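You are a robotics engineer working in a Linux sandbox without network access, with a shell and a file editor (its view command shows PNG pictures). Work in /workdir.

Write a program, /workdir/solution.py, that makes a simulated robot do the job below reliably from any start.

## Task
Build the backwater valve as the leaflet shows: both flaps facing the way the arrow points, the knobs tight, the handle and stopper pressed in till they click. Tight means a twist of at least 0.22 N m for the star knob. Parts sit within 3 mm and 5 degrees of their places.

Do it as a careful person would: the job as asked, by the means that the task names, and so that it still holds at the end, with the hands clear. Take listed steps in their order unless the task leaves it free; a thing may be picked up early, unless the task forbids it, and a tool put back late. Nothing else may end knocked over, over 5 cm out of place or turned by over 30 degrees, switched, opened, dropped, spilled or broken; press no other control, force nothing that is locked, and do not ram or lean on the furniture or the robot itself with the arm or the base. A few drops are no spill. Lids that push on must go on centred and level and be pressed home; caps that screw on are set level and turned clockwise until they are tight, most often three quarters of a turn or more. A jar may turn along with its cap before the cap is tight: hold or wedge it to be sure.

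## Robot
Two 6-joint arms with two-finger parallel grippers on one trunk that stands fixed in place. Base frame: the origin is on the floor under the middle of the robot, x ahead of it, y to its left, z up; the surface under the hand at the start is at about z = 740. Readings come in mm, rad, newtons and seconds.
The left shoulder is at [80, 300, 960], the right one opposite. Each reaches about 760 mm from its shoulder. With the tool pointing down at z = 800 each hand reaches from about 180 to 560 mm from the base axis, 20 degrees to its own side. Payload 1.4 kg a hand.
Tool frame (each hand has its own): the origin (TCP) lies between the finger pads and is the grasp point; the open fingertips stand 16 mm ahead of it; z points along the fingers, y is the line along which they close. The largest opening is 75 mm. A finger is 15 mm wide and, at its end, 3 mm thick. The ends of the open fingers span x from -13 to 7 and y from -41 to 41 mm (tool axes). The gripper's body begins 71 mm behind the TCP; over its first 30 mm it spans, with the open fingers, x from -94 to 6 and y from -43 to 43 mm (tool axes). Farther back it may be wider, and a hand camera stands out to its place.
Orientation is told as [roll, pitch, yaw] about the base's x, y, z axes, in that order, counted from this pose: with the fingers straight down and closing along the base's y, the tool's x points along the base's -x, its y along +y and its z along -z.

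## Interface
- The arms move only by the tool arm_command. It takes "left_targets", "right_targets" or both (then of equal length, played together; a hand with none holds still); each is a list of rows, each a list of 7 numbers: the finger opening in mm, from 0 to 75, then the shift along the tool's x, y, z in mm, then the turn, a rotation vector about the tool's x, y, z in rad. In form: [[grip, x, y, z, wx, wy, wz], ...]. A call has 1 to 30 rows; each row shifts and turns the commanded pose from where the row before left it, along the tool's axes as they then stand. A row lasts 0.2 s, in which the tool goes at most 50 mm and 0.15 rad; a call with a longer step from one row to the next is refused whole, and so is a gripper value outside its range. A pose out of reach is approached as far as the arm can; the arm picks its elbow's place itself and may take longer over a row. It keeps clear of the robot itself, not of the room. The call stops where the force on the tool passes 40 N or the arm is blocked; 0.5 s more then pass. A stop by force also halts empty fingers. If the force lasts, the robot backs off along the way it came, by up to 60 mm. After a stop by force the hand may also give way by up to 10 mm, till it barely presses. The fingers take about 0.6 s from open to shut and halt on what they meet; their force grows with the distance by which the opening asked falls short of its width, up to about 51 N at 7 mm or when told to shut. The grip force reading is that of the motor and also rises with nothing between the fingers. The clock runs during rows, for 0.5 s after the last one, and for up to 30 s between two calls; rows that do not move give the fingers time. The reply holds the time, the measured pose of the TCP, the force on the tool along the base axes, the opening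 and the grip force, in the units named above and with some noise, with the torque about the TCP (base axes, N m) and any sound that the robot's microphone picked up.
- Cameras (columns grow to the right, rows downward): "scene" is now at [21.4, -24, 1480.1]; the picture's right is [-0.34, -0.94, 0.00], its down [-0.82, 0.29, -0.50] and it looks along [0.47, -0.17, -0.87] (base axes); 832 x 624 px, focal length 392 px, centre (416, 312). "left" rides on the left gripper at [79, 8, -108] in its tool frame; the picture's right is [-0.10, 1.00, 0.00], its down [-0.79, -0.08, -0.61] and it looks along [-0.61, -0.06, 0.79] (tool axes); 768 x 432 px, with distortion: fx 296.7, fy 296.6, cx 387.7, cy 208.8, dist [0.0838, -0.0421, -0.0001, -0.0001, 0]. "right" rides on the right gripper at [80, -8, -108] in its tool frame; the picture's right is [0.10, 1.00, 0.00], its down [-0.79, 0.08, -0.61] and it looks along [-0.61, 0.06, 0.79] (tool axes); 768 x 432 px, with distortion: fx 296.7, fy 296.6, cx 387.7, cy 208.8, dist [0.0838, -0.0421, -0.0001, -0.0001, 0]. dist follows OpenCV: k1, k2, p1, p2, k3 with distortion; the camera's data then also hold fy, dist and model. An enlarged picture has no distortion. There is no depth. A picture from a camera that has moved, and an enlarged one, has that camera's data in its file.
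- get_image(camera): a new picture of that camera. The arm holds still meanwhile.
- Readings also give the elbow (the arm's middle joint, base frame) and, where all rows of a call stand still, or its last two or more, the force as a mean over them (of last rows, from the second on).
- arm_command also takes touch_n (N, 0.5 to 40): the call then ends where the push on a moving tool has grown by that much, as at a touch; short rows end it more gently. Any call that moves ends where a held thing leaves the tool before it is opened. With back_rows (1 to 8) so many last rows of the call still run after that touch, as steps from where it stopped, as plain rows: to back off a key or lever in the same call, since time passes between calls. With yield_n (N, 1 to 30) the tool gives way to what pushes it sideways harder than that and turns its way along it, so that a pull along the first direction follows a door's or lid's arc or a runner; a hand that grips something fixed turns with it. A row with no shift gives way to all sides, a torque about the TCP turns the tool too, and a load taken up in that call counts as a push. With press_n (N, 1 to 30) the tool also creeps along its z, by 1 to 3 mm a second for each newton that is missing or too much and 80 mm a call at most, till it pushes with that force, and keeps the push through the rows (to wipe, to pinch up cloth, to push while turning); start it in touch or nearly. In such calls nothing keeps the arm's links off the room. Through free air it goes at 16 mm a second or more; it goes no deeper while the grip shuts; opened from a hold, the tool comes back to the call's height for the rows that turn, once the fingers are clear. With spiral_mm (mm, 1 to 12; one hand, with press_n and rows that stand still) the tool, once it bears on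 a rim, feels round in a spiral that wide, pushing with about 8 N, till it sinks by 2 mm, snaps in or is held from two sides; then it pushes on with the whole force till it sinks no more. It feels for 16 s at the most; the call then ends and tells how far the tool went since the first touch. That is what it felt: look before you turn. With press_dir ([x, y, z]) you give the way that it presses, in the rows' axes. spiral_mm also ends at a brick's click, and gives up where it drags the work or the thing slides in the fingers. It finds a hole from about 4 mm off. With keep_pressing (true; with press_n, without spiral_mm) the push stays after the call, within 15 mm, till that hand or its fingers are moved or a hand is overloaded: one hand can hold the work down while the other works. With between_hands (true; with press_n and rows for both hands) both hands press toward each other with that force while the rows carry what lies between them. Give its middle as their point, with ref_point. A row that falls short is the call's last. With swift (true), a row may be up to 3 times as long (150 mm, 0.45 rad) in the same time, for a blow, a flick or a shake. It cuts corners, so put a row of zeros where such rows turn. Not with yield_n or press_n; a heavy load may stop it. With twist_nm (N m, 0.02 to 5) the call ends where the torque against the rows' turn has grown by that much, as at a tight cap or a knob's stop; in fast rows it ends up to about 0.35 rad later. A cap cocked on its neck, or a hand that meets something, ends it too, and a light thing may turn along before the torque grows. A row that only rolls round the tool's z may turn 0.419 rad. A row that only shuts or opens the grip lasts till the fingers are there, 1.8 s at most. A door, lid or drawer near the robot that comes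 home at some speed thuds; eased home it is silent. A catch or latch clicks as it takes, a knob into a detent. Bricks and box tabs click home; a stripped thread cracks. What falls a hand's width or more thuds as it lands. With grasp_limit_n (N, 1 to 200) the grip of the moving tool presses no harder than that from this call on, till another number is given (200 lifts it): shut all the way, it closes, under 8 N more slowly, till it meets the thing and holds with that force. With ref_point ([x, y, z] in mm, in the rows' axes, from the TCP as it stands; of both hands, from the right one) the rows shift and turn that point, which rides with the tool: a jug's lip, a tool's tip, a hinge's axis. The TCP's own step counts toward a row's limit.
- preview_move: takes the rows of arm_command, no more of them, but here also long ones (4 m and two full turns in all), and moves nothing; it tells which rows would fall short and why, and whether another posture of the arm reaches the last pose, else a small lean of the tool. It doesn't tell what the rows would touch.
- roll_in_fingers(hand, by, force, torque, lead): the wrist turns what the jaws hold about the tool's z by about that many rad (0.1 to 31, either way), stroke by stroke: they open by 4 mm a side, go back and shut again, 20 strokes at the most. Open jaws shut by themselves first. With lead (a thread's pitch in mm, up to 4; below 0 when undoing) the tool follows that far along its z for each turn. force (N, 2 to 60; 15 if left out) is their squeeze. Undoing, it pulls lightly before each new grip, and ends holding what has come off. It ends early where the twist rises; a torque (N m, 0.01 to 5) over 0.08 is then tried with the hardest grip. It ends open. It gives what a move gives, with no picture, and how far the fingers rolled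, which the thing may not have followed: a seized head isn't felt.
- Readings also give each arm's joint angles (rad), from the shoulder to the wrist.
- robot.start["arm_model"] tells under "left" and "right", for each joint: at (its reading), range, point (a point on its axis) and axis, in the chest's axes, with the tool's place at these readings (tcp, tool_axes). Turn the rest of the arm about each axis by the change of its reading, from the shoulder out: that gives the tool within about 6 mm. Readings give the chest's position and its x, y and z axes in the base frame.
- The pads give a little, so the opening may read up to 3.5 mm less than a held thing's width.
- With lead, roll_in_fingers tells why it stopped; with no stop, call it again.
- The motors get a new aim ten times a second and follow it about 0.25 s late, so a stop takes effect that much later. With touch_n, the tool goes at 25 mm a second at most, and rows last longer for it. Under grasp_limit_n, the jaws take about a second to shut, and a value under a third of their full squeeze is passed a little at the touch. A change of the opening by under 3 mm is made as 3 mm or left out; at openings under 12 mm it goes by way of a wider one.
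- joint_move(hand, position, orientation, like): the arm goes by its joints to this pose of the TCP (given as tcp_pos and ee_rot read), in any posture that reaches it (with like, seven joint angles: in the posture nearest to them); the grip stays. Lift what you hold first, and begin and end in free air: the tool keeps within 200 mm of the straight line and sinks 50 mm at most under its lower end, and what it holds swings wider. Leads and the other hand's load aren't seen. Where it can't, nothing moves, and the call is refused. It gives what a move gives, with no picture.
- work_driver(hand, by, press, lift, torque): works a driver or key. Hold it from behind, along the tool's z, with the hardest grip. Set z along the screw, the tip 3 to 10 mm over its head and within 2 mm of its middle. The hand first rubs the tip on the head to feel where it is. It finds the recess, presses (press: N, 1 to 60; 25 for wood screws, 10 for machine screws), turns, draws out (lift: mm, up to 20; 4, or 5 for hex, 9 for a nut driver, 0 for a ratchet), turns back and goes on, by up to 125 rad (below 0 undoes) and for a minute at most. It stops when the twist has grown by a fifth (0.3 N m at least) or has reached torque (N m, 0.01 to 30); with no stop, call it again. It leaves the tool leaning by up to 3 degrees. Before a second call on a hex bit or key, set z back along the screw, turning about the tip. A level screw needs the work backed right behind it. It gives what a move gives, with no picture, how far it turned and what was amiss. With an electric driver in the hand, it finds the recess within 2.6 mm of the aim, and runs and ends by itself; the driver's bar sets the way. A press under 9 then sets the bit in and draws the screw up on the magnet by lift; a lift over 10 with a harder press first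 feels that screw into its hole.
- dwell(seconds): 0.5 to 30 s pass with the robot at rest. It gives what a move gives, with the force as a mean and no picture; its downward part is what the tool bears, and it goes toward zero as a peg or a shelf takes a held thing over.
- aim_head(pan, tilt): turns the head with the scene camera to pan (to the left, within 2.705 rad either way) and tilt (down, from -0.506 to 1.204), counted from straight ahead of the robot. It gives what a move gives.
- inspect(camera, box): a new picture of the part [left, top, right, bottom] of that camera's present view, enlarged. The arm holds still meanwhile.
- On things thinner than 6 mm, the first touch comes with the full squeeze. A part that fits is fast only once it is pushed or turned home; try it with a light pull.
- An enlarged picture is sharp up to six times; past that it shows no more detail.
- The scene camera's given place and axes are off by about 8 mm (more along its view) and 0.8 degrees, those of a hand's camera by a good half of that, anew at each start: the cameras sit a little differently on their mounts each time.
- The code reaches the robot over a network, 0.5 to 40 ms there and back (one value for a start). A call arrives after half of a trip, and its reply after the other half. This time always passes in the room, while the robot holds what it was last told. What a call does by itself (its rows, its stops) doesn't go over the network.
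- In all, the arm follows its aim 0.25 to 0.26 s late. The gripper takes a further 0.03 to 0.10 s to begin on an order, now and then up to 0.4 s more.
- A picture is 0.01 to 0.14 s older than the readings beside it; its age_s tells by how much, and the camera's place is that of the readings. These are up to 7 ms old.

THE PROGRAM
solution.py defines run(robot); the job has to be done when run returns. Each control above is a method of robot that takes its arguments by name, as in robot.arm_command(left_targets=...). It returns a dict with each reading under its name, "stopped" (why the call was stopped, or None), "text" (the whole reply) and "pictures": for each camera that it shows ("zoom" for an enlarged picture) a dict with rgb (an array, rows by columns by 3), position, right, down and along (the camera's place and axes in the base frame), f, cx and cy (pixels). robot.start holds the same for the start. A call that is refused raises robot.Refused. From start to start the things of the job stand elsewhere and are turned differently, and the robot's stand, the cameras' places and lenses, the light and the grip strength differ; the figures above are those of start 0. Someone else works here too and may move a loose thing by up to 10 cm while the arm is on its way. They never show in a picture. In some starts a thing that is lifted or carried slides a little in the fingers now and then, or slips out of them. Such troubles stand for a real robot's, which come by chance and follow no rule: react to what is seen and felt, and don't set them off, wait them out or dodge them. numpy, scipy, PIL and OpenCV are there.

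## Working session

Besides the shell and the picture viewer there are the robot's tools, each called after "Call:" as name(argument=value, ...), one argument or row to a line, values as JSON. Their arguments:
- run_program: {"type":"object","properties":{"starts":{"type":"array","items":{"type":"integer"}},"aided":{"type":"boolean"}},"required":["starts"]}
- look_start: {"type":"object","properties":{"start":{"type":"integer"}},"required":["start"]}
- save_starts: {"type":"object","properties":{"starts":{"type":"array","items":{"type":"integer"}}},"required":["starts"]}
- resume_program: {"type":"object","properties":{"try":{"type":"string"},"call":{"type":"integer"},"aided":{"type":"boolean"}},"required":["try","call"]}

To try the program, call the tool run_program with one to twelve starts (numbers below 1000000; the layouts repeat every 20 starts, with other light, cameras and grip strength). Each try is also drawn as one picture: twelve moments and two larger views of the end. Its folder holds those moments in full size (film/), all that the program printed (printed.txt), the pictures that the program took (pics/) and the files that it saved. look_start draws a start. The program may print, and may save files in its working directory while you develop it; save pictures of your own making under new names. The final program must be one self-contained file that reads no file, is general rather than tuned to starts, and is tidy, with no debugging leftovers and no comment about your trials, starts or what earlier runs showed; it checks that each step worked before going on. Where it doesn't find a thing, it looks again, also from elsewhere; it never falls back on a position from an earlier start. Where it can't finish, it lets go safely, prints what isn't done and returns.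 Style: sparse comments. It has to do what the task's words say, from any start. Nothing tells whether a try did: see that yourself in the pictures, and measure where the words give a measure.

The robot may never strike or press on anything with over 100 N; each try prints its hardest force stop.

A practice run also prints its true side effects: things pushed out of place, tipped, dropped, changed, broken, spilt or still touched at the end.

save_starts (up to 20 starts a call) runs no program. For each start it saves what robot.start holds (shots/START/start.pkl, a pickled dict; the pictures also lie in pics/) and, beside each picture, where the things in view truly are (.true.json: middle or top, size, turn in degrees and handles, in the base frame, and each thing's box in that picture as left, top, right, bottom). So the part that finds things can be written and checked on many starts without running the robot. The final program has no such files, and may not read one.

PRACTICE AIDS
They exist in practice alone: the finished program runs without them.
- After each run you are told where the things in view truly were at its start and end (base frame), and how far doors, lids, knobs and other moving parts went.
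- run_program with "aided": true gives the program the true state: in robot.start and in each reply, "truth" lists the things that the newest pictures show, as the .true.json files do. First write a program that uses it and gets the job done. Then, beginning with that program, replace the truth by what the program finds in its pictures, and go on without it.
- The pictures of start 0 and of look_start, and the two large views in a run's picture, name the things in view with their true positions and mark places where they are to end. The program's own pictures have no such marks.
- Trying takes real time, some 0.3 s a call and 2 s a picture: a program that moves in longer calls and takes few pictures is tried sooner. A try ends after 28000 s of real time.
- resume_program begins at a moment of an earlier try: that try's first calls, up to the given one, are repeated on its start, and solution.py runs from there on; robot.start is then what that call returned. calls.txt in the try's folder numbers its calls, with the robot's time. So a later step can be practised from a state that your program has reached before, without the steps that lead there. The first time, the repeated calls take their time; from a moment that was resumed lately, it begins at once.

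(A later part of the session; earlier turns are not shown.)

```bash
cd /workdir; cat src/vis.py
```

```text
# ---------------------------------------------------------------- shapes

class Shape:
    """A thing as convex solids (for sight lines and clearance) and the edges that a camera can see on it."""

    def __init__(self):
        self.solids, self.corners, self.lines, self.tubes = [], [], [], []

    def hull(self, points, frame=None):
        p = np.asarray(points, float) if frame is None else apply(frame, points)
        self.solids.append(np.unique(ConvexHull(p).equations.round(6), axis=0))
        self.corners.append(p)
        return self

    def solid(self, outline, z0, z1, frame=None):
        return self.hull([(x, y, z) for x, y in outline for z in (z0, z1)], frame)

    def path(self, points, frame=None, closed=False):
        p = np.asarray(points, float) if frame is None else apply(frame, points)
        self.lines += list(zip(p, np.roll(p, -1, 0)))[:len(p) - (not closed)]
        return self

    def loop(self, outline, z, frame=None):
        return self.path(np.c_[outline, np.full(len(outline), z)], frame, True)

    def box(self, x0, x1, y0, y1, z0, z1, edges=True):
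        o = rectangle(x0, x1, y0, y1)
        if edges:
            self.loop(o, z0).loop(o, z1)
            for x, y in o:
                self.path([(x, y, z0), (x, y, z1)])
        return self.solid(o, z0, z1)

    def ring(self, x, y, r, z, frame=None):
        return self.loop(circle(x, y, r * 1.002, 40), z, frame)

    def drum(self, x, y, r, z0, z1, frame=None, rings=(0, 1), sides=True):
        for k in rings:
            self.ring(x, y, r, (z0, z1)[k], frame)
        if sides:
            ends = np.array([(x, y, z0), (x, y, z1)], float)
            self.tubes.append((*(ends if frame is None else apply(frame, ends)), r))
        return self.solid(circle(x, y, r, 12), z0, z1, frame)

    def add(self, other, T=np.eye(4), edges=True):
        self.solids += [s @ inv(T) for s in other.solids]
        self.corners += [apply(T, p) for p in other.corners]
        if edges:
            self.lines += [(apply(T, a), apply(T, b)) for a, b in other.lines]
            self.tubes += [(apply(T, a), apply(T, b), r) for a, b, r in other.tubes]
        return self

    def planes(self):
        return np.concatenate(self.solids), np.cumsum([0] + [len(s) for s in self.solids[:-1]])

    def cloud(self):
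        """Points about a centimetre apart all over the surface."""
        points = list(self.corners)
        for p in self.corners:
            for tri in p[ConvexHull(p).simplices]:
                n = int(np.linalg.norm(tri - np.roll(tri, 1, 0), axis=1).max() / 6) + 1
                points.append(np.array([(i, j, n - i - j) for i in range(n + 1) for j in range(n + 1 - i)]) @ tri / n)
        points, corners = np.concatenate(points), sum(map(len, self.corners))
        points = points[np.union1d(np.unique(np.floor(points / 12), axis=0, return_index=True)[1], range(corners))]
        return points[self.distance(points) > -1]

    def bounds(self):
        p = np.concatenate(self.corners)
        return p.min(0), p.max(0)

    def distance(self, P):
        planes, first = self.planes
        return np.maximum.reduceat(P @ planes[:, :3].T + planes[:, 3], first, axis=1).min(1)

    def clearance(self, P, radius=0.0, within=60.0):
        low, high = self.bounds
        near = np.maximum(low - P, P - high).max(1) < within + radius
        return min(within, (self.distance(P[near]) - (radius * np.ones(len(P)))[near]).min()) if near.any() else within

    def hides(self, P, eye, grow=-0.4):
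        hidden = np.zeros(len(P), bool)
        if not self.solids:
            return hidden
        low, high = self.bounds
        rays = P - eye
        near = (np.linalg.norm(np.cross(rays, (low + high) / 2 - eye), axis=1)
                < (np.linalg.norm(high - low) / 2 + 8) * np.linalg.norm(rays, axis=1))
        if near.any():
            planes, first = self.planes
            a = P[near] @ planes[:, :3].T + (planes[:, 3] - grow)
            slope = planes[:, :3] @ eye + (planes[:, 3] - grow) - a
            slope[np.abs(slope) < 1e-9] = 1e-9
            t = -a / slope
            enter = np.maximum.reduceat(np.where(slope < 0, t, 0.0), first, axis=1)
            leave = np.minimum.reduceat(np.where(slope > 0, t, 1.0), first, axis=1)
            hidden[near] = (np.maximum(enter, 0) < np.minimum(leave, 1)).any(1)
        return hidden

    def segments(self, eye):
        lines = list(self.lines)
        for a, b, r in self.tubes:
            axis = unit(b - a)
            v = eye - a - axis * ((eye - a) @ axis)
            c = r / np.linalg.norm(v)
            if c < 1:
                for s in (-1, 1):
                    o = r * (c * unit(v) + s * math.sqrt(1 - c * c) * np.cross(axis, unit(v)))
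                    lines.append((a + o, b + o))
        return np.array(lines)

    def samples(self, eye, step):
        """Points and directions along the edges seen from eye, step apart in angle."""
        L = self.segments(eye)
        D = L[:, 1] - L[:, 0]
        ray = L.mean(1) - eye
        total = np.r_[0, np.cumsum(np.linalg.norm(np.cross(D, ray), axis=1) / (ray * ray).sum(1) + 1e-9)]
        at = np.arange(step / 2, total[-1], max(step, total[-1] / 2500))
        k = np.searchsorted(total, at) - 1
        P = L[k, 0] + D[k] * ((at - total[k]) / (total[k + 1] - total[k]))[:, None]
        seen = ~self.hides(P, eye)
        return P[seen], (D / np.linalg.norm(D, axis=1)[:, None])[k][seen]


def rectangle(x0, x1, y0, y1):
    return np.array([(x0, y0), (x1, y0), (x1, y1), (x0, y1)], float)


def circle(x, y, r, n):
    a = np.arange(n) * 2 * math.pi / n
    return np.c_[x + r * np.cos(a), y + r * np.sin(a)]


# ---------------------------------------------------------------- pictures and edge fitting

AT_REST = (10, 10, 0.4, 0.004, 0.004, 0.1)


def camera_pose(picture):
    u, _, vt = np.linalg.svd(np.c_[picture["right"], picture["down"], picture["along"]])
    return pose(picture["position"], u @ vt)


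def colour_masks(rgb):
    """The parts' colours, told against the wood of the bench."""
    c, wood = np.log(cv2.GaussianBlur(rgb.astype(np.float32), (0, 0), 0.8) + 12), vec(0.18, 0.34, 5.4)
    tint = np.stack([c[..., 0] - c[..., 1], c[..., 1] - c[..., 2], c.max(2)], -1)
    near = (np.abs(tint - wood) < (0.13, 0.17, 0.3)).all(2)
    redder, yellower, lighter = np.moveaxis(tint - (np.median(tint[near], 0) if near.mean() > 0.02 else wood), 2, 0)
    wood = (np.abs(redder) < 0.12) & (np.abs(yellower) < 0.15) & (lighter > -0.45)
    return {"wood": wood, "other": ~wood,
            "dark": (redder < 0.25) & (lighter < -0.55) & (yellower < np.clip(-0.4 - 0.55 * lighter, -0.1, 0.3)),
            "red": (redder > 0.4) & (yellower < 0.45 * redder - 0.22) & (lighter > -1.1),
            "orange": (redder > 0.12) & (yellower > -0.25) & (yellower < redder + 0.3) & ((lighter > -0.35) | (redder > 0.45)),
            "yellow": (yellower > np.maximum(0.3, 2 * redder + 0.2)) & (lighter > -0.8),
            "white": (yellower < -0.13) & (redder < 0.02) & (lighter > -0.4)}


def patches(mask, opening=3):
    """The pixels of each connected patch."""
    labels = ndimage.label(cv2.morphologyEx(mask.astype(np.uint8), cv2.MORPH_OPEN, np.ones((opening, opening))))[0]
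    return [(np.argwhere(labels[box] == k + 1) + [s.start for s in box])[:, ::-1] for k, box in enumerate(ndimage.find_objects(labels))]


class View:
    """A picture without distortion, the camera's pose, and what stands in the way."""

    def __init__(self, picture, T=None):
        self.T = camera_pose(picture) if T is None else T
        self.f, self.c = float(picture["f"]), vec(picture["cx"], picture["cy"]) - 0.5
        self.rgb = np.ascontiguousarray(picture["rgb"])
        self.size = vec(*self.rgb.shape[1::-1])
        if picture.get("dist") is not None:
            K = np.array([[self.f, 0, self.c[0]], [0, picture["fy"], self.c[1]], [0, 0, 1]])
            self.rgb = cv2.undistort(self.rgb, K, np.array(picture["dist"], float), None, K * [[1], [1], [1]])
            self.free = cv2.undistort(np.full(self.rgb.shape[:2], 255, np.uint8), K, np.array(picture["dist"], float)) > 250
        else:
            self.free = np.ones(self.rgb.shape[:2], bool)
        tone = np.log(cv2.GaussianBlur(self.rgb.astype(np.float32), (0, 0), 0.8) + 25.0)
        self.tone = (tone @ np.array([[0.5, 0.9, 0.5], [0.5, -0.9, 0.5], [0.3, 0, -1.0]])).astype(np.float32)
        self.blocks, self.maps = {}, {}

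    def without(self, *names):
        view = copy.copy(self)
        view.blocks = {name: block for name, block in self.blocks.items() if name not in names}
        return view

    def project(self, P):
        Q = apply(inv(self.T), P)
        return self.c + self.f * Q[..., :2] / np.maximum(Q[..., 2:], 1e-3)

    def ray(self, uv):
        uv = np.asarray(uv, float)
        return np.concatenate([(uv - self.c) / self.f, np.ones(uv.shape[:-1] + (1,))], -1) @ self.T[:3, :3].T

    def on_plane(self, uv, z):
        d = self.ray(uv)
        return self.T[:3, 3] + d * (z - self.T[2, 3]) / d[..., 2:]

    def inside(self, uv, border=3):
        return ((uv > border) & (uv < self.size - 1 - border)).all(-1)

    def sees(self, P):
        uv = self.project(P)
        ok = self.inside(uv) & (apply(inv(self.T), P)[:, 2] > 15)
        ok[ok] = self.free[uv[ok, 1].astype(int), uv[ok, 0].astype(int)]
        for shape, T, grow in self.blocks.values():
            ok[ok] = ~shape.hides(apply(inv(T), P[ok]), apply(inv(T), self.T[:3, 3]), grow)
        return ok

    def edges_of(self, shape, T, spacing=5.0):
        P, D = shape.samples(apply(inv(T), self.T[:3, 3]), spacing / self.f)
        W = apply(T, P)
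        ok = self.sees(W)
        P, W, D = P[ok], W[ok], D[ok] @ T[:3, :3].T
        uv = self.project(W)
        along = self.project(W + 0.1 * D) - uv
        along /= np.linalg.norm(along, axis=1)[:, None] + 1e-12
        return P, uv, along[:, ::-1] * (1, -1)

    def pixels(self, point, mm):
        return mm * self.f / np.linalg.norm(point - self.T[:3, 3])

    def doubt(self, W):
        """Variance (px) to give each edge point for the errors that neighbouring points share."""
        return len(W) / 30 * (0.1 + self.pixels(W.mean(0), 0.15) ** 2)

    def information(self, shape, T, centre):
        """What this view would tell about the shape's pose."""
        P, _, normal = self.edges_of(shape, T, 4.0)
        if len(P) < 12:
            return np.zeros((6, 6))
        J = jacobian(self, apply(T, P), normal, centre)
        return J.T @ J / (1 + self.doubt(apply(T, P)))

    def pick(self, image, uv):
        m = uv.astype(np.float32)
        return cv2.remap(image, m[..., 0], m[..., 1], cv2.INTER_LINEAR, borderMode=cv2.BORDER_REPLICATE)

    def nearness(self, radius):
        """For eight directions, at half size: how strong an edge of that direction lies within about radius pixels."""
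        if 0 not in self.maps:
            gx, gy = (cv2.Sobel(self.tone, cv2.CV_32F, k, 1 - k, ksize=3) / 4 for k in (1, 0))
            c, s = (cv2.GaussianBlur(m.sum(2), (0, 0), 1.2) for m in (gx * gx - gy * gy, 2 * gx * gy))
            size, angle = strength(1.2 * np.sqrt(np.hypot(c, s))), np.arctan2(s, c) / 2
            self.maps[0] = [cv2.dilate(size * (np.abs(wrap(angle - k * math.pi / 8, math.pi)) < 0.3), np.ones((2, 2)), anchor=(0, 0))[::2, ::2]
                            for k in range(8)]
        if radius not in self.maps:
            disc = cv2.getStructuringElement(cv2.MORPH_ELLIPSE, (radius // 3 * 2 + 1,) * 2)
            maps = [cv2.GaussianBlur(cv2.dilate(m, disc), (0, 0), radius / 4) for m in self.maps[0]]
            self.maps[radius] = np.array([m - 0.7 * cv2.GaussianBlur(m, (0, 0), 2 * radius) for m in maps])
        return self.maps[radius]

    def colour(self, name):
        if name not in self.maps:
            self.maps.update(colour_masks(self.rgb))
        return self.maps[name]

    def share(self, shape, T, colour):
        """How much of the shape is in sight, and how much of that has this colour."""
        W = apply(T, shape.cloud)
        seen = self.sees(W)
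        u, v = self.project(W[seen]).round().astype(int).T
        return seen.mean(), cv2.dilate(self.colour(colour).astype(np.uint8), np.ones((5, 5)))[v, u].sum() / max(len(u), 1)

    def floor(self, z):
        """Where every fourth pixel meets this level, and whether nothing known hides that point."""
        uv = np.stack(np.meshgrid(*(np.arange(1.5, n, 4) for n in self.size)), -1)
        W, seen = self.on_plane(uv, z), self.ray(uv)[..., 2] < -0.05
        seen[seen] = self.sees(W[seen])
        return W, seen

    def whole(self, mask):
        return cv2.resize(mask.astype(np.uint8), None, fx=4, fy=4, interpolation=cv2.INTER_NEAREST)[:int(self.size[1]), :int(self.size[0])] > 0

    def contrast(self, uv, normal, reach):
        """Colour change across each edge point, at whole pixel offsets from -reach to reach."""
        line = uv[:, None] + normal[:, None] * np.arange(-reach - 1, reach + 2)[None, :, None]
        side = (normal[:, ::-1] * (1, -1))[:, None]
        tone = sum(self.pick(self.tone, line + side * s) for s in (-1.5, 0, 1.5)) / 3
        return np.linalg.norm(tone[:, 2:] - tone[:, :-2], axis=2)


def strength(g):
    return g * g / (g * g + 0.1 ** 2)


def jacobian(view, W, normal, centre):
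    R = view.T[:3, :3]
    Q = (W - view.T[:3, 3]) @ R
    g = (np.c_[normal, -(normal * Q[:, :2]).sum(1) / Q[:, 2]] * (view.f / Q[:, 2:])) @ R.T
    return np.c_[g, np.cross(W - centre, g)]


class Fit:
    def __init__(self, T, support=0.0, count=0, info=np.zeros((6, 6)), centre=np.zeros(3)):
        self.T, self.support, self.count, self.info, self.centre = T, support, count, info, centre

    def spread(self):
        """Covariance (mm, rad) of the pose about its centre."""
        return np.linalg.inv(self.info + np.diag([1e-4] * 3 + [1.0] * 3))


def stiffness(sizes, R=np.eye(3)):
    """The information matrix for errors of these sizes along and about the axes R; a matrix stays as it is."""
    A, sizes = np.kron(np.eye(2), R), np.asarray(sizes, float)
    return sizes if sizes.ndim == 2 else A @ np.diag(1 / sizes ** 2) @ A.T


def fit_edges(shape, T, views, loose, reach=12, centre=None, prior=None, spacing=5.0):
    """Moves the shape till its edges lie on those in the views; loose is how far it may be off from the prior."""
    centre = T[:3, 3].copy() if centre is None else centre
    prior = T if prior is None else prior
    stiff, anchor = stiffness(loose), apply(inv(T), centre)
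    for width in [r for r in (40, 28, 18, 12, 8, 5, 3) if r <= reach] + [3]:
        found = []
        for view in views:
            P, uv, normal = view.edges_of(shape, T, spacing)
            if len(P):
                g = view.contrast(uv, normal, width + 1)
                a, b, c = g[:, :-2], g[:, 1:-1], g[:, 2:]
                score = np.where((b >= a) & (b > c), strength(b) * np.sqrt(b / (g.max(1, keepdims=True) + 1e-6)), 0)
                at = np.arange(-width, width + 1) + np.clip(0.5 * (a - c) / np.minimum(a - 2 * b + c, -1e-6), -0.5, 0.5)
                found.append((view, P, normal, (uv * normal).sum(1)[:, None] + at, score))
        if sum(len(f[1]) for f in found) < 12:
            return Fit(T)
        for sigma in width * vec(0.7, 0.5, 0.35, 0.25):
            centre = apply(T, anchor)
            info, pull, good = np.zeros((6, 6)), np.zeros(6), []
            for view, P, normal, at, score in found:
                W = apply(T, P)
                off = at - (view.project(W) * normal).sum(1)[:, None]
                like = score * np.exp(-0.5 * (off / sigma) ** 2)
                w = like / (like.sum(1, keepdims=True) + 0.1) / (4 * sigma * sigma + view.doubt(W))
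                J = jacobian(view, W, normal, centre)
                info += J.T @ (J * w.sum(1)[:, None])
                pull += J.T @ (w * off).sum(1)
                good.append((score * np.exp(-0.5 * (off / 1.5) ** 2)).max(1))
            T = twisted(T, np.linalg.solve(info + stiff, pull + stiff @ twist_between(T, prior, centre)), centre)
    good = np.concatenate(good)
    return Fit(T, float(good.mean()), len(good), info, centre)


def edge_score(maps, u, v, normal):
    direction = np.round(np.arctan2(normal[:, 1], normal[:, 0]) * 8 / math.pi).astype(int) % 8
    u, v = (np.clip(c / 2 + 0.25, 0, n - 1).astype(int) for c, n in ((u, maps.shape[2]), (v, maps.shape[1])))
    return maps[direction, v, u].mean(-1)


def likely_poses(shape, T, view, stiff, centre, keep):
    """Twists of the shape, within what stiff allows, that bring its edges near those in the picture."""
    P, uv, normal = view.edges_of(shape, T, 5.0)
    if len(P) < 12:
        return []
    pick, rng = np.linspace(0, len(P) - 1, min(len(P), 160)).astype(int), np.random.default_rng(0)
    W, uv, normal = apply(T, P[pick]), uv[pick], normal[pick]
    Ju, Jv, J = (jacobian(view, W, n, centre) for n in (np.tile((1.0, 0), (len(W), 1)), np.tile((0, 1.0), (len(W), 1)), normal))
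    metric, spread = J.T @ J / len(J), np.linalg.inv(stiff)
    sizes = np.sqrt(np.abs(np.linalg.eigvals(spread @ metric)))
    radius = next((r for r in (2, 3, 4, 6, 8, 12) if np.prod(np.maximum(2.5 * sizes / r, 1)) < 500), 16)

    def scores(x):
        return edge_score(view.nearness(radius), uv[:, 0] + x @ Ju.T, uv[:, 1] + x @ Jv.T, normal) - 0.004 * ((x @ stiff) * x).sum(-1)

    def distinct(x, count):
        x, chosen = x[np.argsort(-scores(x))[:400]], []
        while len(x) and len(chosen) < count:
            chosen.append(x[0])
            x = x[(((x - x[0]) @ metric) * (x - x[0])).sum(1) > 1.5 * radius ** 2]
        return np.array(chosen)

    x = distinct(np.r_[np.zeros((1, 6)), 1.25 * rng.normal(size=(5000, 6)) @ np.linalg.cholesky(spread).T], 16)
    for radius in [r for r in (16, 12, 8, 6, 4, 3, 3, 2) if r <= radius]:
        near = x[:, None] + rng.normal(size=(len(x), 100, 6)) @ np.linalg.cholesky(np.linalg.inv(2 * stiff + 4 * metric / radius ** 2)).T
        near[:, 0] = x
        x = near[np.arange(len(x)), scores(near).argmax(1)]
    return distinct(x, keep)


def find_edges(shape, T, views, loose, centre=None, keep=3, spacing=5.0):
    """The best of the fits that begin at the likely poses in the first view."""
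    centre, stiff = apply(T, sum(shape.bounds) / 2) if centre is None else centre, stiffness(loose)
    fits = [fit_edges(shape, twisted(T, x, centre), views, stiff, 8, centre + x[:3], T, spacing)
            for x in likely_poses(shape, T, views[0], stiff, centre, keep)]

    def merit(fit):
        x = twist_between(T, fit.T, centre)
        return fit.support - 0.004 * x @ stiff @ x

    return max(fits, key=merit, default=Fit(T, centre=centre))


def sweep(shape, rests, view, seen, centre, radius, keep=5):
    """Tries a shape's rests at all turns and places within the radius, against the pixels seen; returns the best fits."""
    size, scale = np.linalg.norm((shape.bounds[1] - shape.bounds[0])[:2]) / 2, view.pixels(centre, 1.0)
    reach = next((r for r in (2, 3, 4, 6, 8, 12) if 11 * r > max(radius, 0.8 * size) * scale), 16)
    step, bare = reach / scale, view.without(*view.blocks)
    grid = vec(*itertools.product(range(-30, 31), range(-30, 31), [0])) * step
    grid, maps, found = grid[np.linalg.norm(grid, axis=1) <= radius + step / 2], view.nearness(reach) * seen[::2, ::2], []
    facing = math.atan2(*(centre - view.T[:3, 3])[1::-1]) - math.pi / 2
    middle = sum(shape.bounds) / 2
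    for rest, period in rests:
        under = view.on_plane(view.project(centre), apply(rest, middle)[2]) * (1, 1, 0)
        for yaw in np.linspace(-period / 2, period / 2, int(period * size / step / 1.2) + 1, endpoint=False):
            T = pose(under, rz(facing + yaw)) @ rest
            P, _, normal = bare.edges_of(shape, T, 3.0)
            if len(P) > 11:
                some = np.linspace(0, len(P) - 1, min(len(P), 120)).astype(int)
                score = edge_score(maps, *np.moveaxis(view.project(apply(T, P[some]) + grid[:, None]), 2, 0), normal[some])
                found.append((score.max(), shifted(T, grid[score.argmax()])))
    chosen, corners = [], np.concatenate(shape.corners)
    for _, T in sorted(found, key=lambda f: -f[0]):
        if len(chosen) < keep and all(np.abs(apply(T, corners) - apply(other, corners)).max() > 2.5 * step for other in chosen):
            chosen.append(T)
    fits = [fit_edges(shape, T, [view], AT_REST, min(12, 2 * reach), apply(T, middle), spacing=3) for T in chosen]
    return sorted(fits, key=lambda fit: -fit.support)
```

```bash
cd /workdir; cat src/sur.py src/dev.py; cat tmp/lg.sh tmp/ins.sh tmp/ld.py tmp/ed.py b.sh build.sh
```

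```text
# ---------------------------------------------------------------- finding things

NEEDED = [name for name in SORTS if name not in ("leaflet", "block")]


def padded(view, mm):
    """The view with what stands in its way made larger."""
    view = copy.copy(view)
    view.blocks = {name: (shape, T, grow + mm) for name, (shape, T, grow) in view.blocks.items()}
    return view


def right_way_round(sort, fit, view):
    """The fit, or the same turned end for end, whichever shows the sort's marks better."""
    if sort.marks is None:
        return fit
    axis = UP if tilt_of(fit.T) < 0.1 and sort is GATE_SORT else fit.T[:3, 2]
    fits = [fit_edges(sort.shape, turned(fit.T, rot(a * axis), fit.T[:3, 3]), [view], AT_REST, 5, spacing=3) for a in (0, math.pi)]
    return max(fits, key=lambda f: f.support + fit_edges(sort.marks, f.T, [view], [0.5] * 3 + [0.003] * 3, 3, spacing=3).support)


def brightness(shape, T, view):
    W = apply(T, shape.cloud)
    u, v = view.project(W[view.sees(W)]).astype(int).T
    return np.median(view.rgb[v, u].max(1)) if len(u) else 64


def coloured(sort, T, view, share):
    return sort.colour == "other" or view.share(sort.shape, T, sort.colour)[1] > share


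class Bench(Cell):
    def __init__(self, robot):
        super().__init__(robot)
        self.body = self.top = self.unseen = None

    def missing(self, names=SORTS):
        return [name for name in names if name not in self.things]

    def margin(self, P):
        """How far points lie inside the bench's edge."""
        if self.top is None:
            return np.full(np.shape(P)[:-1], np.inf)
        T, half = self.top
        return (half - np.abs(apply(inv(T), P)[..., :2])).min(-1)

    def guesses(self, sort, view):
        """Fits of the sort to the patches of its colour that nothing known explains, the best first."""
        seen = view.whole(padded(view, 3).floor(TABLE)[1])
        level, size = apply(sort.rests[0][0], sum(sort.shape.bounds) / 2)[2], np.ptp(sort.shape.bounds, axis=0).max() / 2
        fits = []
        for pixels in patches(view.colour(sort.colour) & seen & view.whole(self.margin(view.floor(level)[0]) > 15)):
            W = view.on_plane(pixels, level)
            centre, extent = (W.min(0) + W.max(0)) / 2, np.ptp(W, axis=0).max() / 2
            if 0.15 < len(pixels) / view.pixels(centre, 1.0) ** 2 / sort.area < 6 and np.linalg.norm(centre[:2]) < 1300:
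                fits += sweep(sort.shape, sort.rests, view, seen, centre, min(abs(extent - size) + 0.5 * size + 5, 220), 4)[:1]
        return sorted((fit for fit in fits if fit.support > 0.3), key=lambda fit: -fit.support)

    def confirm(self, name, sort, camera, guess):
        """Takes a close look at a guess; returns the thing if it is there."""
        thing = Thing(name, sort.shape, guess.T)
        view = camera.look(thing.corners(), 25)
        fits = sweep(sort.shape, sort.rests, view, view.whole(view.floor(TABLE)[1]), thing.middle(), 10)
        fits.append(fit_edges(sort.shape, guess.T, [view], AT_REST, 12, thing.middle(), spacing=3))
        fit = right_way_round(sort, max(fits, key=lambda f: f.support), view)
        thing.T, thing.view, points = fit.T, view, apply(fit.T, sort.shape.cloud)
        clash = any(t.shape.clearance(apply(inv(t.T), points)) < -3 for t in self.things.values() if t.shape not in (RACK, REST))
        if fit.support > sort.support and fit.count > 40 and view.sees(points).mean() > 0.3 and coloured(sort, fit.T, view, 0.5) and not clash:
            return thing

    def review(self, view, names):
        """Forgets the things that should show in this view and don't."""
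        for thing in [self.things[name] for name in names if name in self.things]:
            rest = view.without(thing.name)
            if padded(rest, 3).share(thing.shape, thing.T, "other")[0] > 0.6:
                fit = find_edges(thing.shape, thing.T, [rest], [4, 4, 1, 0.005, 0.005, 0.04], spacing=3)
                if fit.support < 0.4 or not coloured(SORTS[thing.name], fit.T, rest, 0.45):
                    del self.things[thing.name]

    def scan(self, camera, doubted=()):
        """Looks for whatever is missing with this camera, from where it is."""
        view, barren = camera.look(), []
        self.review(view, doubted)
        new_gate = self.missing(GATES)
        for name in self.missing():
            view.blocks, sort = self.blocks(camera.name), SORTS[name]
            for guess in [] if any(sort is s for s in barren) else self.guesses(sort, view)[:3]:
                thing = self.confirm(name, sort, camera, guess)
                if thing:
                    self.things[name] = thing
                    break
            else:
                barren.append(sort)
        if new_gate and all(name in self.things and self.things[name].view for name in GATES):
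            self.tell_gates_apart()
        self.add_stands()
        view.blocks = self.blocks(camera.name)
        self.unseen = self.unseen[~padded(view, 12).sees(self.unseen) | ~view.inside(view.project(self.unseen), 20)]
        for thing in self.things.values():
            self.unseen = self.unseen[thing.shape.distance(apply(inv(thing.T), self.unseen)) > 15]

    def tell_gates_apart(self):
        """Judges each gate again, with the other known to stand in the way; the lighter one is the steel one."""
        gates, found = [self.things[name] for name in GATES], []
        for gate, other in (gates, gates[::-1]):
            view = gate.view.without(*GATES)
            view.blocks[other.name] = (GATE, other.T, 0.5)
            T = right_way_round(GATE_SORT, Fit(gate.T), view).T
            found.append((brightness(GATE, T, view), T, gate.view))
        for gate, (_, T, view) in zip(gates, sorted(found, key=lambda f: -f[0])):
            gate.T, gate.view = T, view

    def add_stands(self):
        """The rack and the gasket's rest are known by what stands in them."""
        def stands(name, level):
            return name in self.things and abs(self.things[name].T[2, 3] - TABLE - level) < 5 and tilt_of(self.things[name].T) < 0.1

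        gates = [self.things[name] for name in GATES if stands(name, 10)]
        if len(gates) == 2:
            self.things["rack"] = Thing("rack", RACK, pose((*(gates[0].T + gates[1].T)[:2, 3] / 2, TABLE), rz(yaw_of(gates[0].T))))
        if stands("gasket", 16):
            self.things["rest"] = Thing("rest", REST, shifted(self.things["gasket"].T, -16 * UP))

    def forget_views(self):
        T, half = self.top
        cells = apply(T, [(x, y, 12) for x, y in itertools.product(*(np.arange(25 - h, h - 20, 25) for h in half))])
        self.unseen = cells[np.min([np.linalg.norm((cells - arm.kin.base)[:, :2], axis=1) for arm in self.arms], 0) < 780]

    def uncover(self):
        """Swings an arm, high up, out of the head's way to what it has not seen; tells whether that was worth it."""
        def gain(arm, q):
            view = self.head.sight()
            view.blocks.update(arm.blocks(q))
            return padded(view, 12).sees(self.unseen).sum()

        options = [(arm, arm.folded(outward, forward)) for arm in self.arms for outward in (-0.1, 0.4, 0.9, 1.4, 1.9) for forward in (0, 0.7)]
        arm, q = max(options, key=lambda option: gain(*option))
        if gain(arm, q) < 8:
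            return False
        arm.travel(q, 50)
        self.scan(self.head)
        return True

    def peer(self):
        """Looks with a hand's camera where no camera has seen the bench yet; tells whether there was such a view."""
        options = []
        for target in self.rng.permutation(self.unseen)[:10]:
            for arm in (arm for arm in self.arms if not arm.held):
                for q in itertools.islice(self.viewpoints(arm, target, (260, 420), (0.6, 1), self.obstacles(arm), 55, 600), 4):
                    view = arm.sight(arm.place(q) @ arm.mount)
                    view.blocks[arm.name] = (arm.shape(camera=False), arm.place(q), 1.5)
                    near = np.linalg.norm(self.unseen - view.T[:3, 3], axis=1) < 520
                    options.append(((padded(view, 12).sees(self.unseen) & view.inside(view.project(self.unseen), 30) & near).sum(), arm, q))
        gain, arm, q = max(options, key=lambda option: option[0], default=(0, None, None))
        if gain:
            arm.travel(q, 50)
            self.scan(arm)
        return gain > 0

    def search(self, names, by_hand=True):
        for look, tries in ((self.uncover, 3), (self.peer, 8 * by_hand)):
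            for _ in range(tries):
                if not self.missing(names) or not look():
                    break
        self.park()

    def park(self):
        for arm in self.arms:
            arm.retire()

    def free_places(self, thing):
        """Poses in which the thing may be laid down on the bench, within reach."""
        (T, half), obstacles, found = self.top, self.obstacles(without=[thing]), []
        for u in self.rng.uniform(-1, 1, (4000 * (thing.shape not in (GATE, GASKET)), 3)):
            P = pose(apply(T, (*(u[:2] * half), -TABLE)), rz(math.pi * u[2])) @ SORTS[thing.name].rests[0][0]
            if min(math.dist(P[:2, 3], arm.kin.base[:2]) for arm in self.arms) < 620 and len(found) < 500:
                points = apply(P, thing.shape.cloud)
                if self.margin(points).min() > 25 and all(shape.clearance(apply(inv(O), points)) > 18 for shape, O in obstacles):
                    found.append(P)
        return found

    # ---- the first looks

    def stow(self):
        for arm in self.arms:
            T = arm.place()
            tilt = rot(0.3 * np.cross(unit((T[:3, 3] - arm.kin.base) * (1, 1, 0)), UP))
            arm.glide(shifted(turned(T, tilt, T[:3, 3]), 130 * UP), 120)
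            arm.travel(arm.folded(-arm.q[0] * arm.kin.sign))
            arm.retire()

    def find_body(self):
        """Finds the bolted body, and corrects the head's camera so that the body is level at its height."""
        pan, tilt = self.head.home
        for outward, (more_pan, more_tilt) in itertools.product((1.2, 1.9, 0.2), ((0, 0), (0.6, -0.1), (-0.6, -0.1))):
            for arm in self.arms:
                if abs(arm.q[0] - arm.folded(outward)[0]) > 0.1:
                    arm.travel(arm.folded(outward))
            self.head.turn(pan + more_pan, tilt + more_tilt)
            wide = self.head.look()
            for guess in self.guesses(BODY_SORT, wide)[:2]:
                view = self.head.look(apply(guess.T, np.concatenate(BODY.corners)), 25)
                fit = right_way_round(BODY_SORT, find_edges(BODY, guess.T, [view], [8, 8, 10, 0.015, 0.015, 0.03]), view)
                fit = fit_edges(BODY, fit.T, [view], [30, 30, 30, 0.03, 0.03, 0.1], 8, spacing=3)
                if fit.support > BODY_SORT.support and fit.count > 200:
                    level = turned(np.eye(4), rot(np.cross(fit.T[:3, 2], UP)), view.T[:3, 3])
                    level[2, 3] += FLANGE - (level @ fit.T)[2, 3]
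                    self.head.fix, wide.T = inv(self.head.given) @ level @ view.T, level @ wide.T
                    self.body = self.things["body"] = Thing("body", BODY, pose((level @ fit.T)[:3, 3], rz(yaw_of(level @ fit.T))))
                    return self.measure_bench(wide)
        raise Trouble("the valve body was not found")

    def measure_bench(self, view):
        pieces = [view.on_plane(pixels, TABLE)[:, :2] for pixels in patches(view.colour("wood") & view.whole(view.floor(TABLE)[1]), 7)]
        pieces = [P for P in pieces if len(P) > 300 and np.linalg.norm(P - self.body.T[:2, 3], axis=1).min() < 520]
        if not pieces:
            raise Trouble("the bench was not made out")
        middle, size, turn = cv2.minAreaRect(np.concatenate(pieces).astype(np.float32))
        self.top = pose((*middle, TABLE), rz(rad(turn))), vec(*size) / 2

    def survey(self):
        self.stow()
        self.find_body()
        self.forget_views()
        self.scan(self.head)
        self.search(SORTS, by_hand=False)
        for arm in self.arms:
            self.calibrate(arm)
            arm.retire()
        self.search(SORTS)
        if self.missing(NEEDED):
            raise Trouble("not found: " + ", ".join(self.missing(NEEDED)))

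    # ---- getting the arms right

    def viewpoints(self, arm, target, distances, slopes, obstacles, room=55.0, tries=4000):
        """Postures from which the hand's camera looks down on the target, at these distances (mm) and slopes."""
        heading = math.atan2(*(target - arm.kin.base)[1::-1])
        for u in self.rng.uniform(-1, 1, (tries, 6)):
            R = tool_axes(heading + 1.7 * u[0], 0.45 + 0.9 * u[1], u[2])
            ray = unit(arm.mount[:3, :3] @ vec(0.45 * u[3], -0.34 + 0.12 * u[4], 1))
            if slopes[0] < -(R @ ray)[2] < slopes[1]:
                q, margin = arm.joints_for(pose(target - R @ (arm.mount[:3, 3] + ray * np.interp(u[5], (-1, 1), distances)), R))
                if margin > 0.12 and arm.room(q, obstacles) > room:
                    yield q

    def near_views(self, arm, target, nearest, slope, obstacles, room, count):
        """So many viewpoints: from close by, and from farther off if there are too few of those."""
        found = []
        for k in range(3):
            distances = (nearest + 150 * k, nearest + 150 * (k + 1))
            found += itertools.islice(self.viewpoints(arm, target, distances, (slope * 0.75 ** k, 1), obstacles, room), count - len(found))
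            if len(found) > count / 2:
                break
        return found

    def body_views(self, arm, count):
        """Postures, as different as can be, from which the hand's camera sees the body."""
        found = self.near_views(arm, apply(self.body.T, (0, 0, -30)), 265, 0.45, self.obstacles(arm), 55, 80)
        chosen = [min(found, key=lambda q: abs(q[4]) + abs(q[5]))] if found else []
        while len(chosen) < min(count, len(found)):
            chosen.append(max(found, key=lambda q: min(np.linalg.norm((q - c) * vec(1, 1.5, 1.5, 1, 1, 0.6)) for c in chosen)))
        tour = chosen[:1]
        for _ in chosen[1:]:
            tour.append(min((q for q in chosen if not any(q is t for t in tour)), key=lambda q: np.abs(q - tour[-1]).max()))
        return tour

    def sight_body(self, arm, view, doubt):
        """Corrects the arm's errors by how the body shows in its view."""
        view, T = view.without("body"), self.body.T
        loose = doubt * vec(1, 1, 1, 0.004, 0.004, 0.004)
        fit = find_edges(BODY, T, [view], loose, arm.place()[:3, 3], 5)
        if fit.support > 0.4 and fit.count > 100:
            fit = fit_edges(BODY, fit.T, [view], 3 * loose, 5, arm.place()[:3, 3], spacing=4)
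            arm.learn(T, fit)

    def sight_fingers(self, arm, view):
        """Corrects the camera's place on the hand by how the open fingers show; tells whether they did."""
        view = view.without(*view.blocks)
        view.T = arm.mount
        fit = find_edges(finger_outline(), np.eye(4), [view], [4, 4, 4, 0.002, 0.002, 0.002], spacing=3)
        if fit.support > 0.7:
            arm.mount = arm.mount_prior = shifted(arm.mount, TIPS - apply(fit.T, TIPS))
            arm.mount_sizes[:3] = 0.5
        return fit.support > 0.7

    def calibrate(self, arm):
        fingers = False
        for q in self.body_views(arm, 8):
            arm.travel(q, 50)
            fingers = fingers or self.sight_fingers(arm, arm.look(apply(arm.place(), finger_outline().corners[0]), 6))
            known = len(arm.sightings)
            view = arm.look(self.body.corners(), 40 if known < 2 else 10)
            self.sight_body(arm, view, 12 if known < 1 else 7 if known < 3 else 4)
        if len(arm.sightings) < 4:
            raise Trouble(f"the {arm.name} hand's camera does not make out the body")


# ================================================================ DEV ONLY
import pickle, os, sys, time, traceback
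np.set_printoptions(precision=2, suppress=True, linewidth=220)
DEV = dict(calls=0, depth=0, t0=time.time(), cpu=time.process_time(), sim=0, cell=None, truth={}, text='', file=None, pics=0)
def log(*a):
    if DEV['file'] is None: DEV['file'] = open('log.txt', 'a')
    print(f"{DEV['calls']:4d} {DEV['sim']:5.0f}s", '  ' * DEV['depth'] + ' '.join(str(x) for x in a), file=DEV['file'], flush=True)
def fmt(x): return np.r_[x[:3], np.degrees(x[3:])]
def name_of(o): return next((n for n, v in globals().items() if v is o), 'shape')
def local(T):
    c = DEV['cell']
    return T if c is None or c.body is None else inv(c.body.T) @ T
def brief(o):
    if isinstance(o, (Thing, Camera)): return o.name
    if isinstance(o, np.ndarray) and o.shape == (4, 4):
        T = local(o); return f"<{T[0,3]:.1f},{T[1,3]:.1f},{T[2,3]:.1f} y{deg(yaw_of(T)):.0f} t{deg(tilt_of(T)):.0f}>"
    if isinstance(o, np.ndarray): return str(o.round(2)) if o.size < 8 else '[..]'
    if type(o).__name__ == 'Grip': return f"w{o.width:.0f}({np.round(apply(o.T,(0,0,14))).astype(int).tolist()} {deg(math.acos(max(-1, min(1, -o.T[2,2])))):.0f})".replace(', ', ',')
    if type(o).__name__ == 'Sort': return name_of(o.shape)
    if isinstance(o, Fit): return f"fit{o.support:.2f}/{o.count}"
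    if isinstance(o, (float, np.floating)): return f'{o:.2f}'
    if isinstance(o, (list, tuple)): return '(' + ' '.join(map(brief, o[:8])) + ')'
    if isinstance(o, (str, int, bool, np.bool_, np.integer)) or o is None: return str(o)[:90]
    return '.'
def overlay(name, view, items, sp=4):
    im = view.rgb.copy()
    for k, (s, T) in enumerate(items):
        if s.lines:
            for u, v in view.edges_of(s, T, sp)[1]: im[int(round(v)), int(round(u))] = [(0, 255, 0), (0, 255, 255), (255, 0, 255)][k % 3]
    cv2.imwrite(f"{name}.jpg", im[..., ::-1], [cv2.IMWRITE_JPEG_QUALITY, 90])
class Pk(pickle.Pickler):
    def persistent_id(s, o):
        if o is s.robot: return 'robot'
        if isinstance(o, (Shape, type)) or type(o).__name__ == 'Sort':
            for n, v in globals().items():
                if v is o: return n
class Un(pickle.Unpickler):
    def persistent_load(s, n): return s.robot if n == 'robot' else globals()[n]
def dump(path, o):
    with open(path, 'wb') as f:
        p = Pk(f); p.robot = DEV['cell'].robot; p.dump(o)
def checkpoint(tag):
    dump(f"state_{DEV['calls']}.pkl", DEV['cell']); log(f"=== CHECKPOINT {tag} real {time.time() - DEV['t0']:.0f}s cpu {time.process_time() - DEV['cpu']:.0f}s pics {DEV['pics']}")
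def restore(robot, path):
    u = Un(open(path, 'rb')); u.robot = robot; DEV['cell'] = u.load(); DEV['calls'] = int(path.split('_')[-1][:-4])
    return DEV['cell']
def noted(path):
    u = Un(open(path, 'rb')); u.robot = None; d = u.load(); v = d['view']; rgb = cv2.imdecode(v.rgb, 1)
    d['view'] = View(dict(rgb=rgb, f=v.f, cx=v.c[0] + .5, cy=v.c[1] + .5), v.T); d['view'].blocks = v.blocks; d['view'].free = d['view'].free & (rgb.max(2) > 0)
    return d
def note(tag, view, shape, fit, **kw):
    overlay(f"o{DEV['calls']:04d}_{tag}", view, [(shape, fit.T)])
    v = copy.copy(view); v.tone = v.free = None; v.maps = {}; v.rgb = cv2.imencode('.png', view.rgb)[1]
    dump(f"n{DEV['calls']:04d}_{tag}.pkl", dict(view=v, shape=shape, fit=fit, **kw))
def traced(cls, name, after=None, quiet=False):
    if cls is None or not hasattr(cls, name): return
    inner = getattr(cls, name)
    def outer(self, *a, **kw):
        head = f"{getattr(self, 'name', '')[:1].upper()} {name} {' '.join(map(brief, a))} {' '.join(k + '=' + brief(v) for k, v in kw.items())}".strip()
        if not quiet: log(head)
        DEV['depth'] += 1; t = time.process_time()
        try: r = inner(self, *a, **kw)
        except Trouble as e:
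            log('TROUBLE in', name, ':', e); raise
        finally: DEV['depth'] -= 1
        t = time.process_time() - t
        if quiet or r is not None or after: log(head if quiet else '`' + name, '->', brief(r), after(self, r, *a) if after else '', f'cpu {t:.1f}' if t > 1.5 else '')
        return r
    setattr(cls, name, outer)
def status(arm, *_):
    return f"| at {apply(local(arm.place()), (0, 0, 0)).round(1)} lag {(arm.read[:3, 3] - arm.aim[:3, 3]).round(1)} open {arm.opening} F {arm.force.round(0)} Tq {arm.torque}"
_call = Cell.call
def dev_call(self, tool, **kw):
    DEV['calls'] += 1; DEV['cell'] = self; DEV['pics'] += tool in ('inspect', 'get_image')
    robot = self.robot
    class Spy:
        Refused = robot.Refused
        def __getattr__(s, n):
            def f(**k):
                r = getattr(robot, n)(**k); DEV['sim'] = r.get('time_s', DEV['sim']); DEV['text'] = r['text']
                t = r.get('truth') or []
                if t: DEV['truth'] = t.get('things', []) if isinstance(t, dict) else t
                if r.get('stopped'): log('   STOPPED', r['stopped'][:200])
                for line in r['text'].split('\n'):
                    if any(w in line.lower() for w in ('heard', 'out of reach', 'fell short', 'left the')): log('   TEXT', line[:200])
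                return r
            return f
    self.robot = Spy()
    try: return _call(self, tool, **kw)
    finally: self.robot = robot
Cell.call = dev_call
_find_edges = find_edges
def find_edges(shape, T, views, loose, centre=None, *a, **kw):
    fit = _find_edges(shape, T, views, loose, centre, *a, **kw)
    if DEV['cell'] is not None:
        tag = sys._getframe(1).f_code.co_name
        log(f"~ {tag} {name_of(shape)} sup {fit.support:.2f} n {fit.count} moved", fmt(twist_between(T, fit.T, fit.centre)).round(1))
        note(tag + '_' + name_of(shape), views[0], shape, fit, prior=T, loose=loose)
    return fit
_round = right_way_round
def right_way_round(sort, fit, view):
    f = _round(sort, fit, view)
    log(f"~ way {name_of(sort.shape)} sup {f.support:.2f} n {f.count} share", np.round(view.share(sort.shape, f.T, sort.colour), 2), brief(f.T))
    note('way_' + name_of(sort.shape), view, sort.shape, f)
    return f
def true_check(c):
    for t in c.things.values():
        if t.name in SORTS: log('  thing', t.name, brief(t.T), t.middle().round(1), f'yaw {deg(yaw_of(t.T)):.1f}', getattr(t, 'tone', ''))
    log('  body', c.body.T[:3, 3].round(1), f'{deg(yaw_of(c.body.T)):.2f}')
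for n in ('travel', 'glide', 'settle', 'fingers'): traced(Arm, n, status, True)
for n in ('guesses',): traced(Bench, n, None, True)
for n in ('confirm', 'scan', 'uncover', 'peer', 'search', 'stow', 'find_body', 'review'): traced(Bench, n)
traced(Bench, 'calibrate', lambda c, r, arm: f"errors {np.degrees(arm.errors[:6]).round(1)} {arm.errors[18:21].round(1)} n {len(arm.sightings)}")
traced(Bench, 'survey', lambda c, r: (true_check(c), checkpoint('survey')) and '')
for n in ('grab', 'take', 'lay', 'hand_over', 'line_up', 'put', 'leave', 'clear_off', 'post_watcher', 'locate', 'examine', 'screw', 'press', 'hold_in_place', 'recover', 'give_up'): traced(globals().get('Job'), n)
traced(globals().get('Job'), 'spot', None, True)
def true_at(c, thing):
    """Truth against the believed middle, corrected by the survey's offset (aided runs only)."""
    key = {'steel gate': 'steel flap', 'black gate': 'black flap', 'lid': 'valve lid', 'gasket': 'lid gasket', 'stopper': 'stopper', 'handle': 'handle'}.get(thing.name, 'star knob')
    ts = [t for t in DEV['truth'] if key in t['name']]
    if not ts: return ''
    t = min(ts, key=lambda t: math.dist(t['centre'], thing.middle()))
    return f"true {t['centre']} y{t['yaw']} t{t.get('tilt')}"
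traced(globals().get('Job'), 'gauge', lambda c, r, arm, lead, w: f"{brief(arm.held.T)} lead {apply(local(arm.held.T), lead).round(1).tolist()} {true_at(c, arm.held)}")
traced(globals().get('Job'), 'clasp', lambda c, r, arm, *a: status(arm), True)
if 'Job' in globals():
    _solve = Planner.solve
    def solve(self, **kw):
        t = time.process_time()
        try: plan = _solve(self, **kw)
        except Trouble:
            log('NO PLAN', self.thing.name, brief(self.thing.T), 'pick', np.isfinite(self.rest[0]).sum(), 'put', np.isfinite(self.put.min(0)).sum()); raise
        log(f'PLAN {self.thing.name} {self.total:.1f} cpu {time.process_time() - t:.1f}:', ' '.join(brief(s) if s[0] != 'put' else 'put ' + brief(s[1][2 % len(s[1])]) for s in plan)); return plan
    Planner.solve = solve
    _persist = Job.persist
    def persist(self, step, *a, **kw):
        if a: log('=== STEP', a[0])
        r = _persist(self, step, *a, **kw)
        if a:
            self.done.append(a[0]); checkpoint(a[0] + ' done'); self.done.pop()
        return r
    Job.persist = persist
    _send = Arm.send
    def send(self, aims, grips=None, **kw):
        r = _send(self, aims, grips, **kw)
        if 'twist_nm' in kw or 'press_n' in kw: log('send', {k: v for k, v in kw.items() if k != 'press_dir'}, status(self))
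        return r
    Arm.send = send
    _run = run
    def run(robot):
        try: _run(robot)
        except Exception: log(traceback.format_exc()); print(traceback.format_exc()[-600:]); checkpoint('crash')
        print('calls', DEV['calls'], 'pics', DEV['pics'], 'real', round(time.time() - DEV['t0']))
    def resume(robot, path):
        global Job
        job = restore(robot, path); job.survey = lambda: None; real = Job
        class Pk2: pass
        try:
            for name, step, *arguments in job.steps():
                if name not in job.done:
                    job.__dict__.pop('survey', None); job.persist(step, name, *arguments); job.done.append(name)
            print('built')
        except Trouble as why: print('Stopped', why); job.give_up()
        except Exception: log(traceback.format_exc()); print(traceback.format_exc()[-600:]); checkpoint('crash')
#!/bin/bash
# lg.sh run from to [width]
awk -v a=$2 -v b=$3 '$1>=a && $1<=b' /workdir/runs/$1/log.txt | sed -E 's/ +/ /g; s/ Tq \[[^]]*\]//; s/stopped in row [0-9]+ \([a-z]+ hand\): //; s/; the commanded pose.*//; s/ -> None//' | cut -c1-${4:-170}
#!/bin/bash
# insertion attempts: last gauge before each descent, the descent, and the gauge after
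for r in "$@"; do echo "## $r"; sed -E 's/ +/ /g; s/ Tq \[[^]]*\]//; s/stopped in row [0-9]+ \([a-z]+ hand\): //; s/the force on the tool changed.*\|/STOP |/; s/ -> None//; s/ lead \[\[.*\]\]//' /workdir/runs/$r/log.txt | awk '/=== STEP|TROUBLE/{print} /`gauge/{g=$0; if(want){print "      after " $0; want=0}} / 15 touch_n/{print "  " g; print "    " $0; want=1}' | cut -c1-170; done
import os,sys;os.environ['MODS']='geo vis parts hand arm sur plan act job'
exec(open('/workdir/dv.py').read());exec(open('/workdir/src/dev.py').read())
DEV['file']=open('/dev/null','w')
class R0: start=None; Refused=Exception
def state(path):
    c=restore(R0,path); DEV['cell']=None; return c
note=lambda *a,**k:None
class Ed:
    def __init__(s,name): s.p=f'/workdir/src/{name}.py';s.s=open(s.p).read()
    def __call__(s,a,b):
        assert s.s.count(a)==1,(s.p,s.s.count(a),a)
        s.s=s.s.replace(a,b);open(s.p,'w').write(s.s);return s
    def between(s,a,b,new):
        i=s.s.index(a);j=s.s.index(b,i+1);s.s=s.s[:i]+new+s.s[j:];open(s.p,'w').write(s.s);return s
#!/bin/bash
# dev build; optional extra file
/workdir/build.sh "geo vis parts hand arm sur plan act job dev" $1
#!/bin/bash
# build.sh "mods" [extra file]
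cd /workdir; : > solution.py
for m in $1; do cat src/$m.py >> solution.py; done
[ -n "$2" ] && cat $2 >> solution.py
python3 -m py_compile solution.py && wc -l solution.py
```

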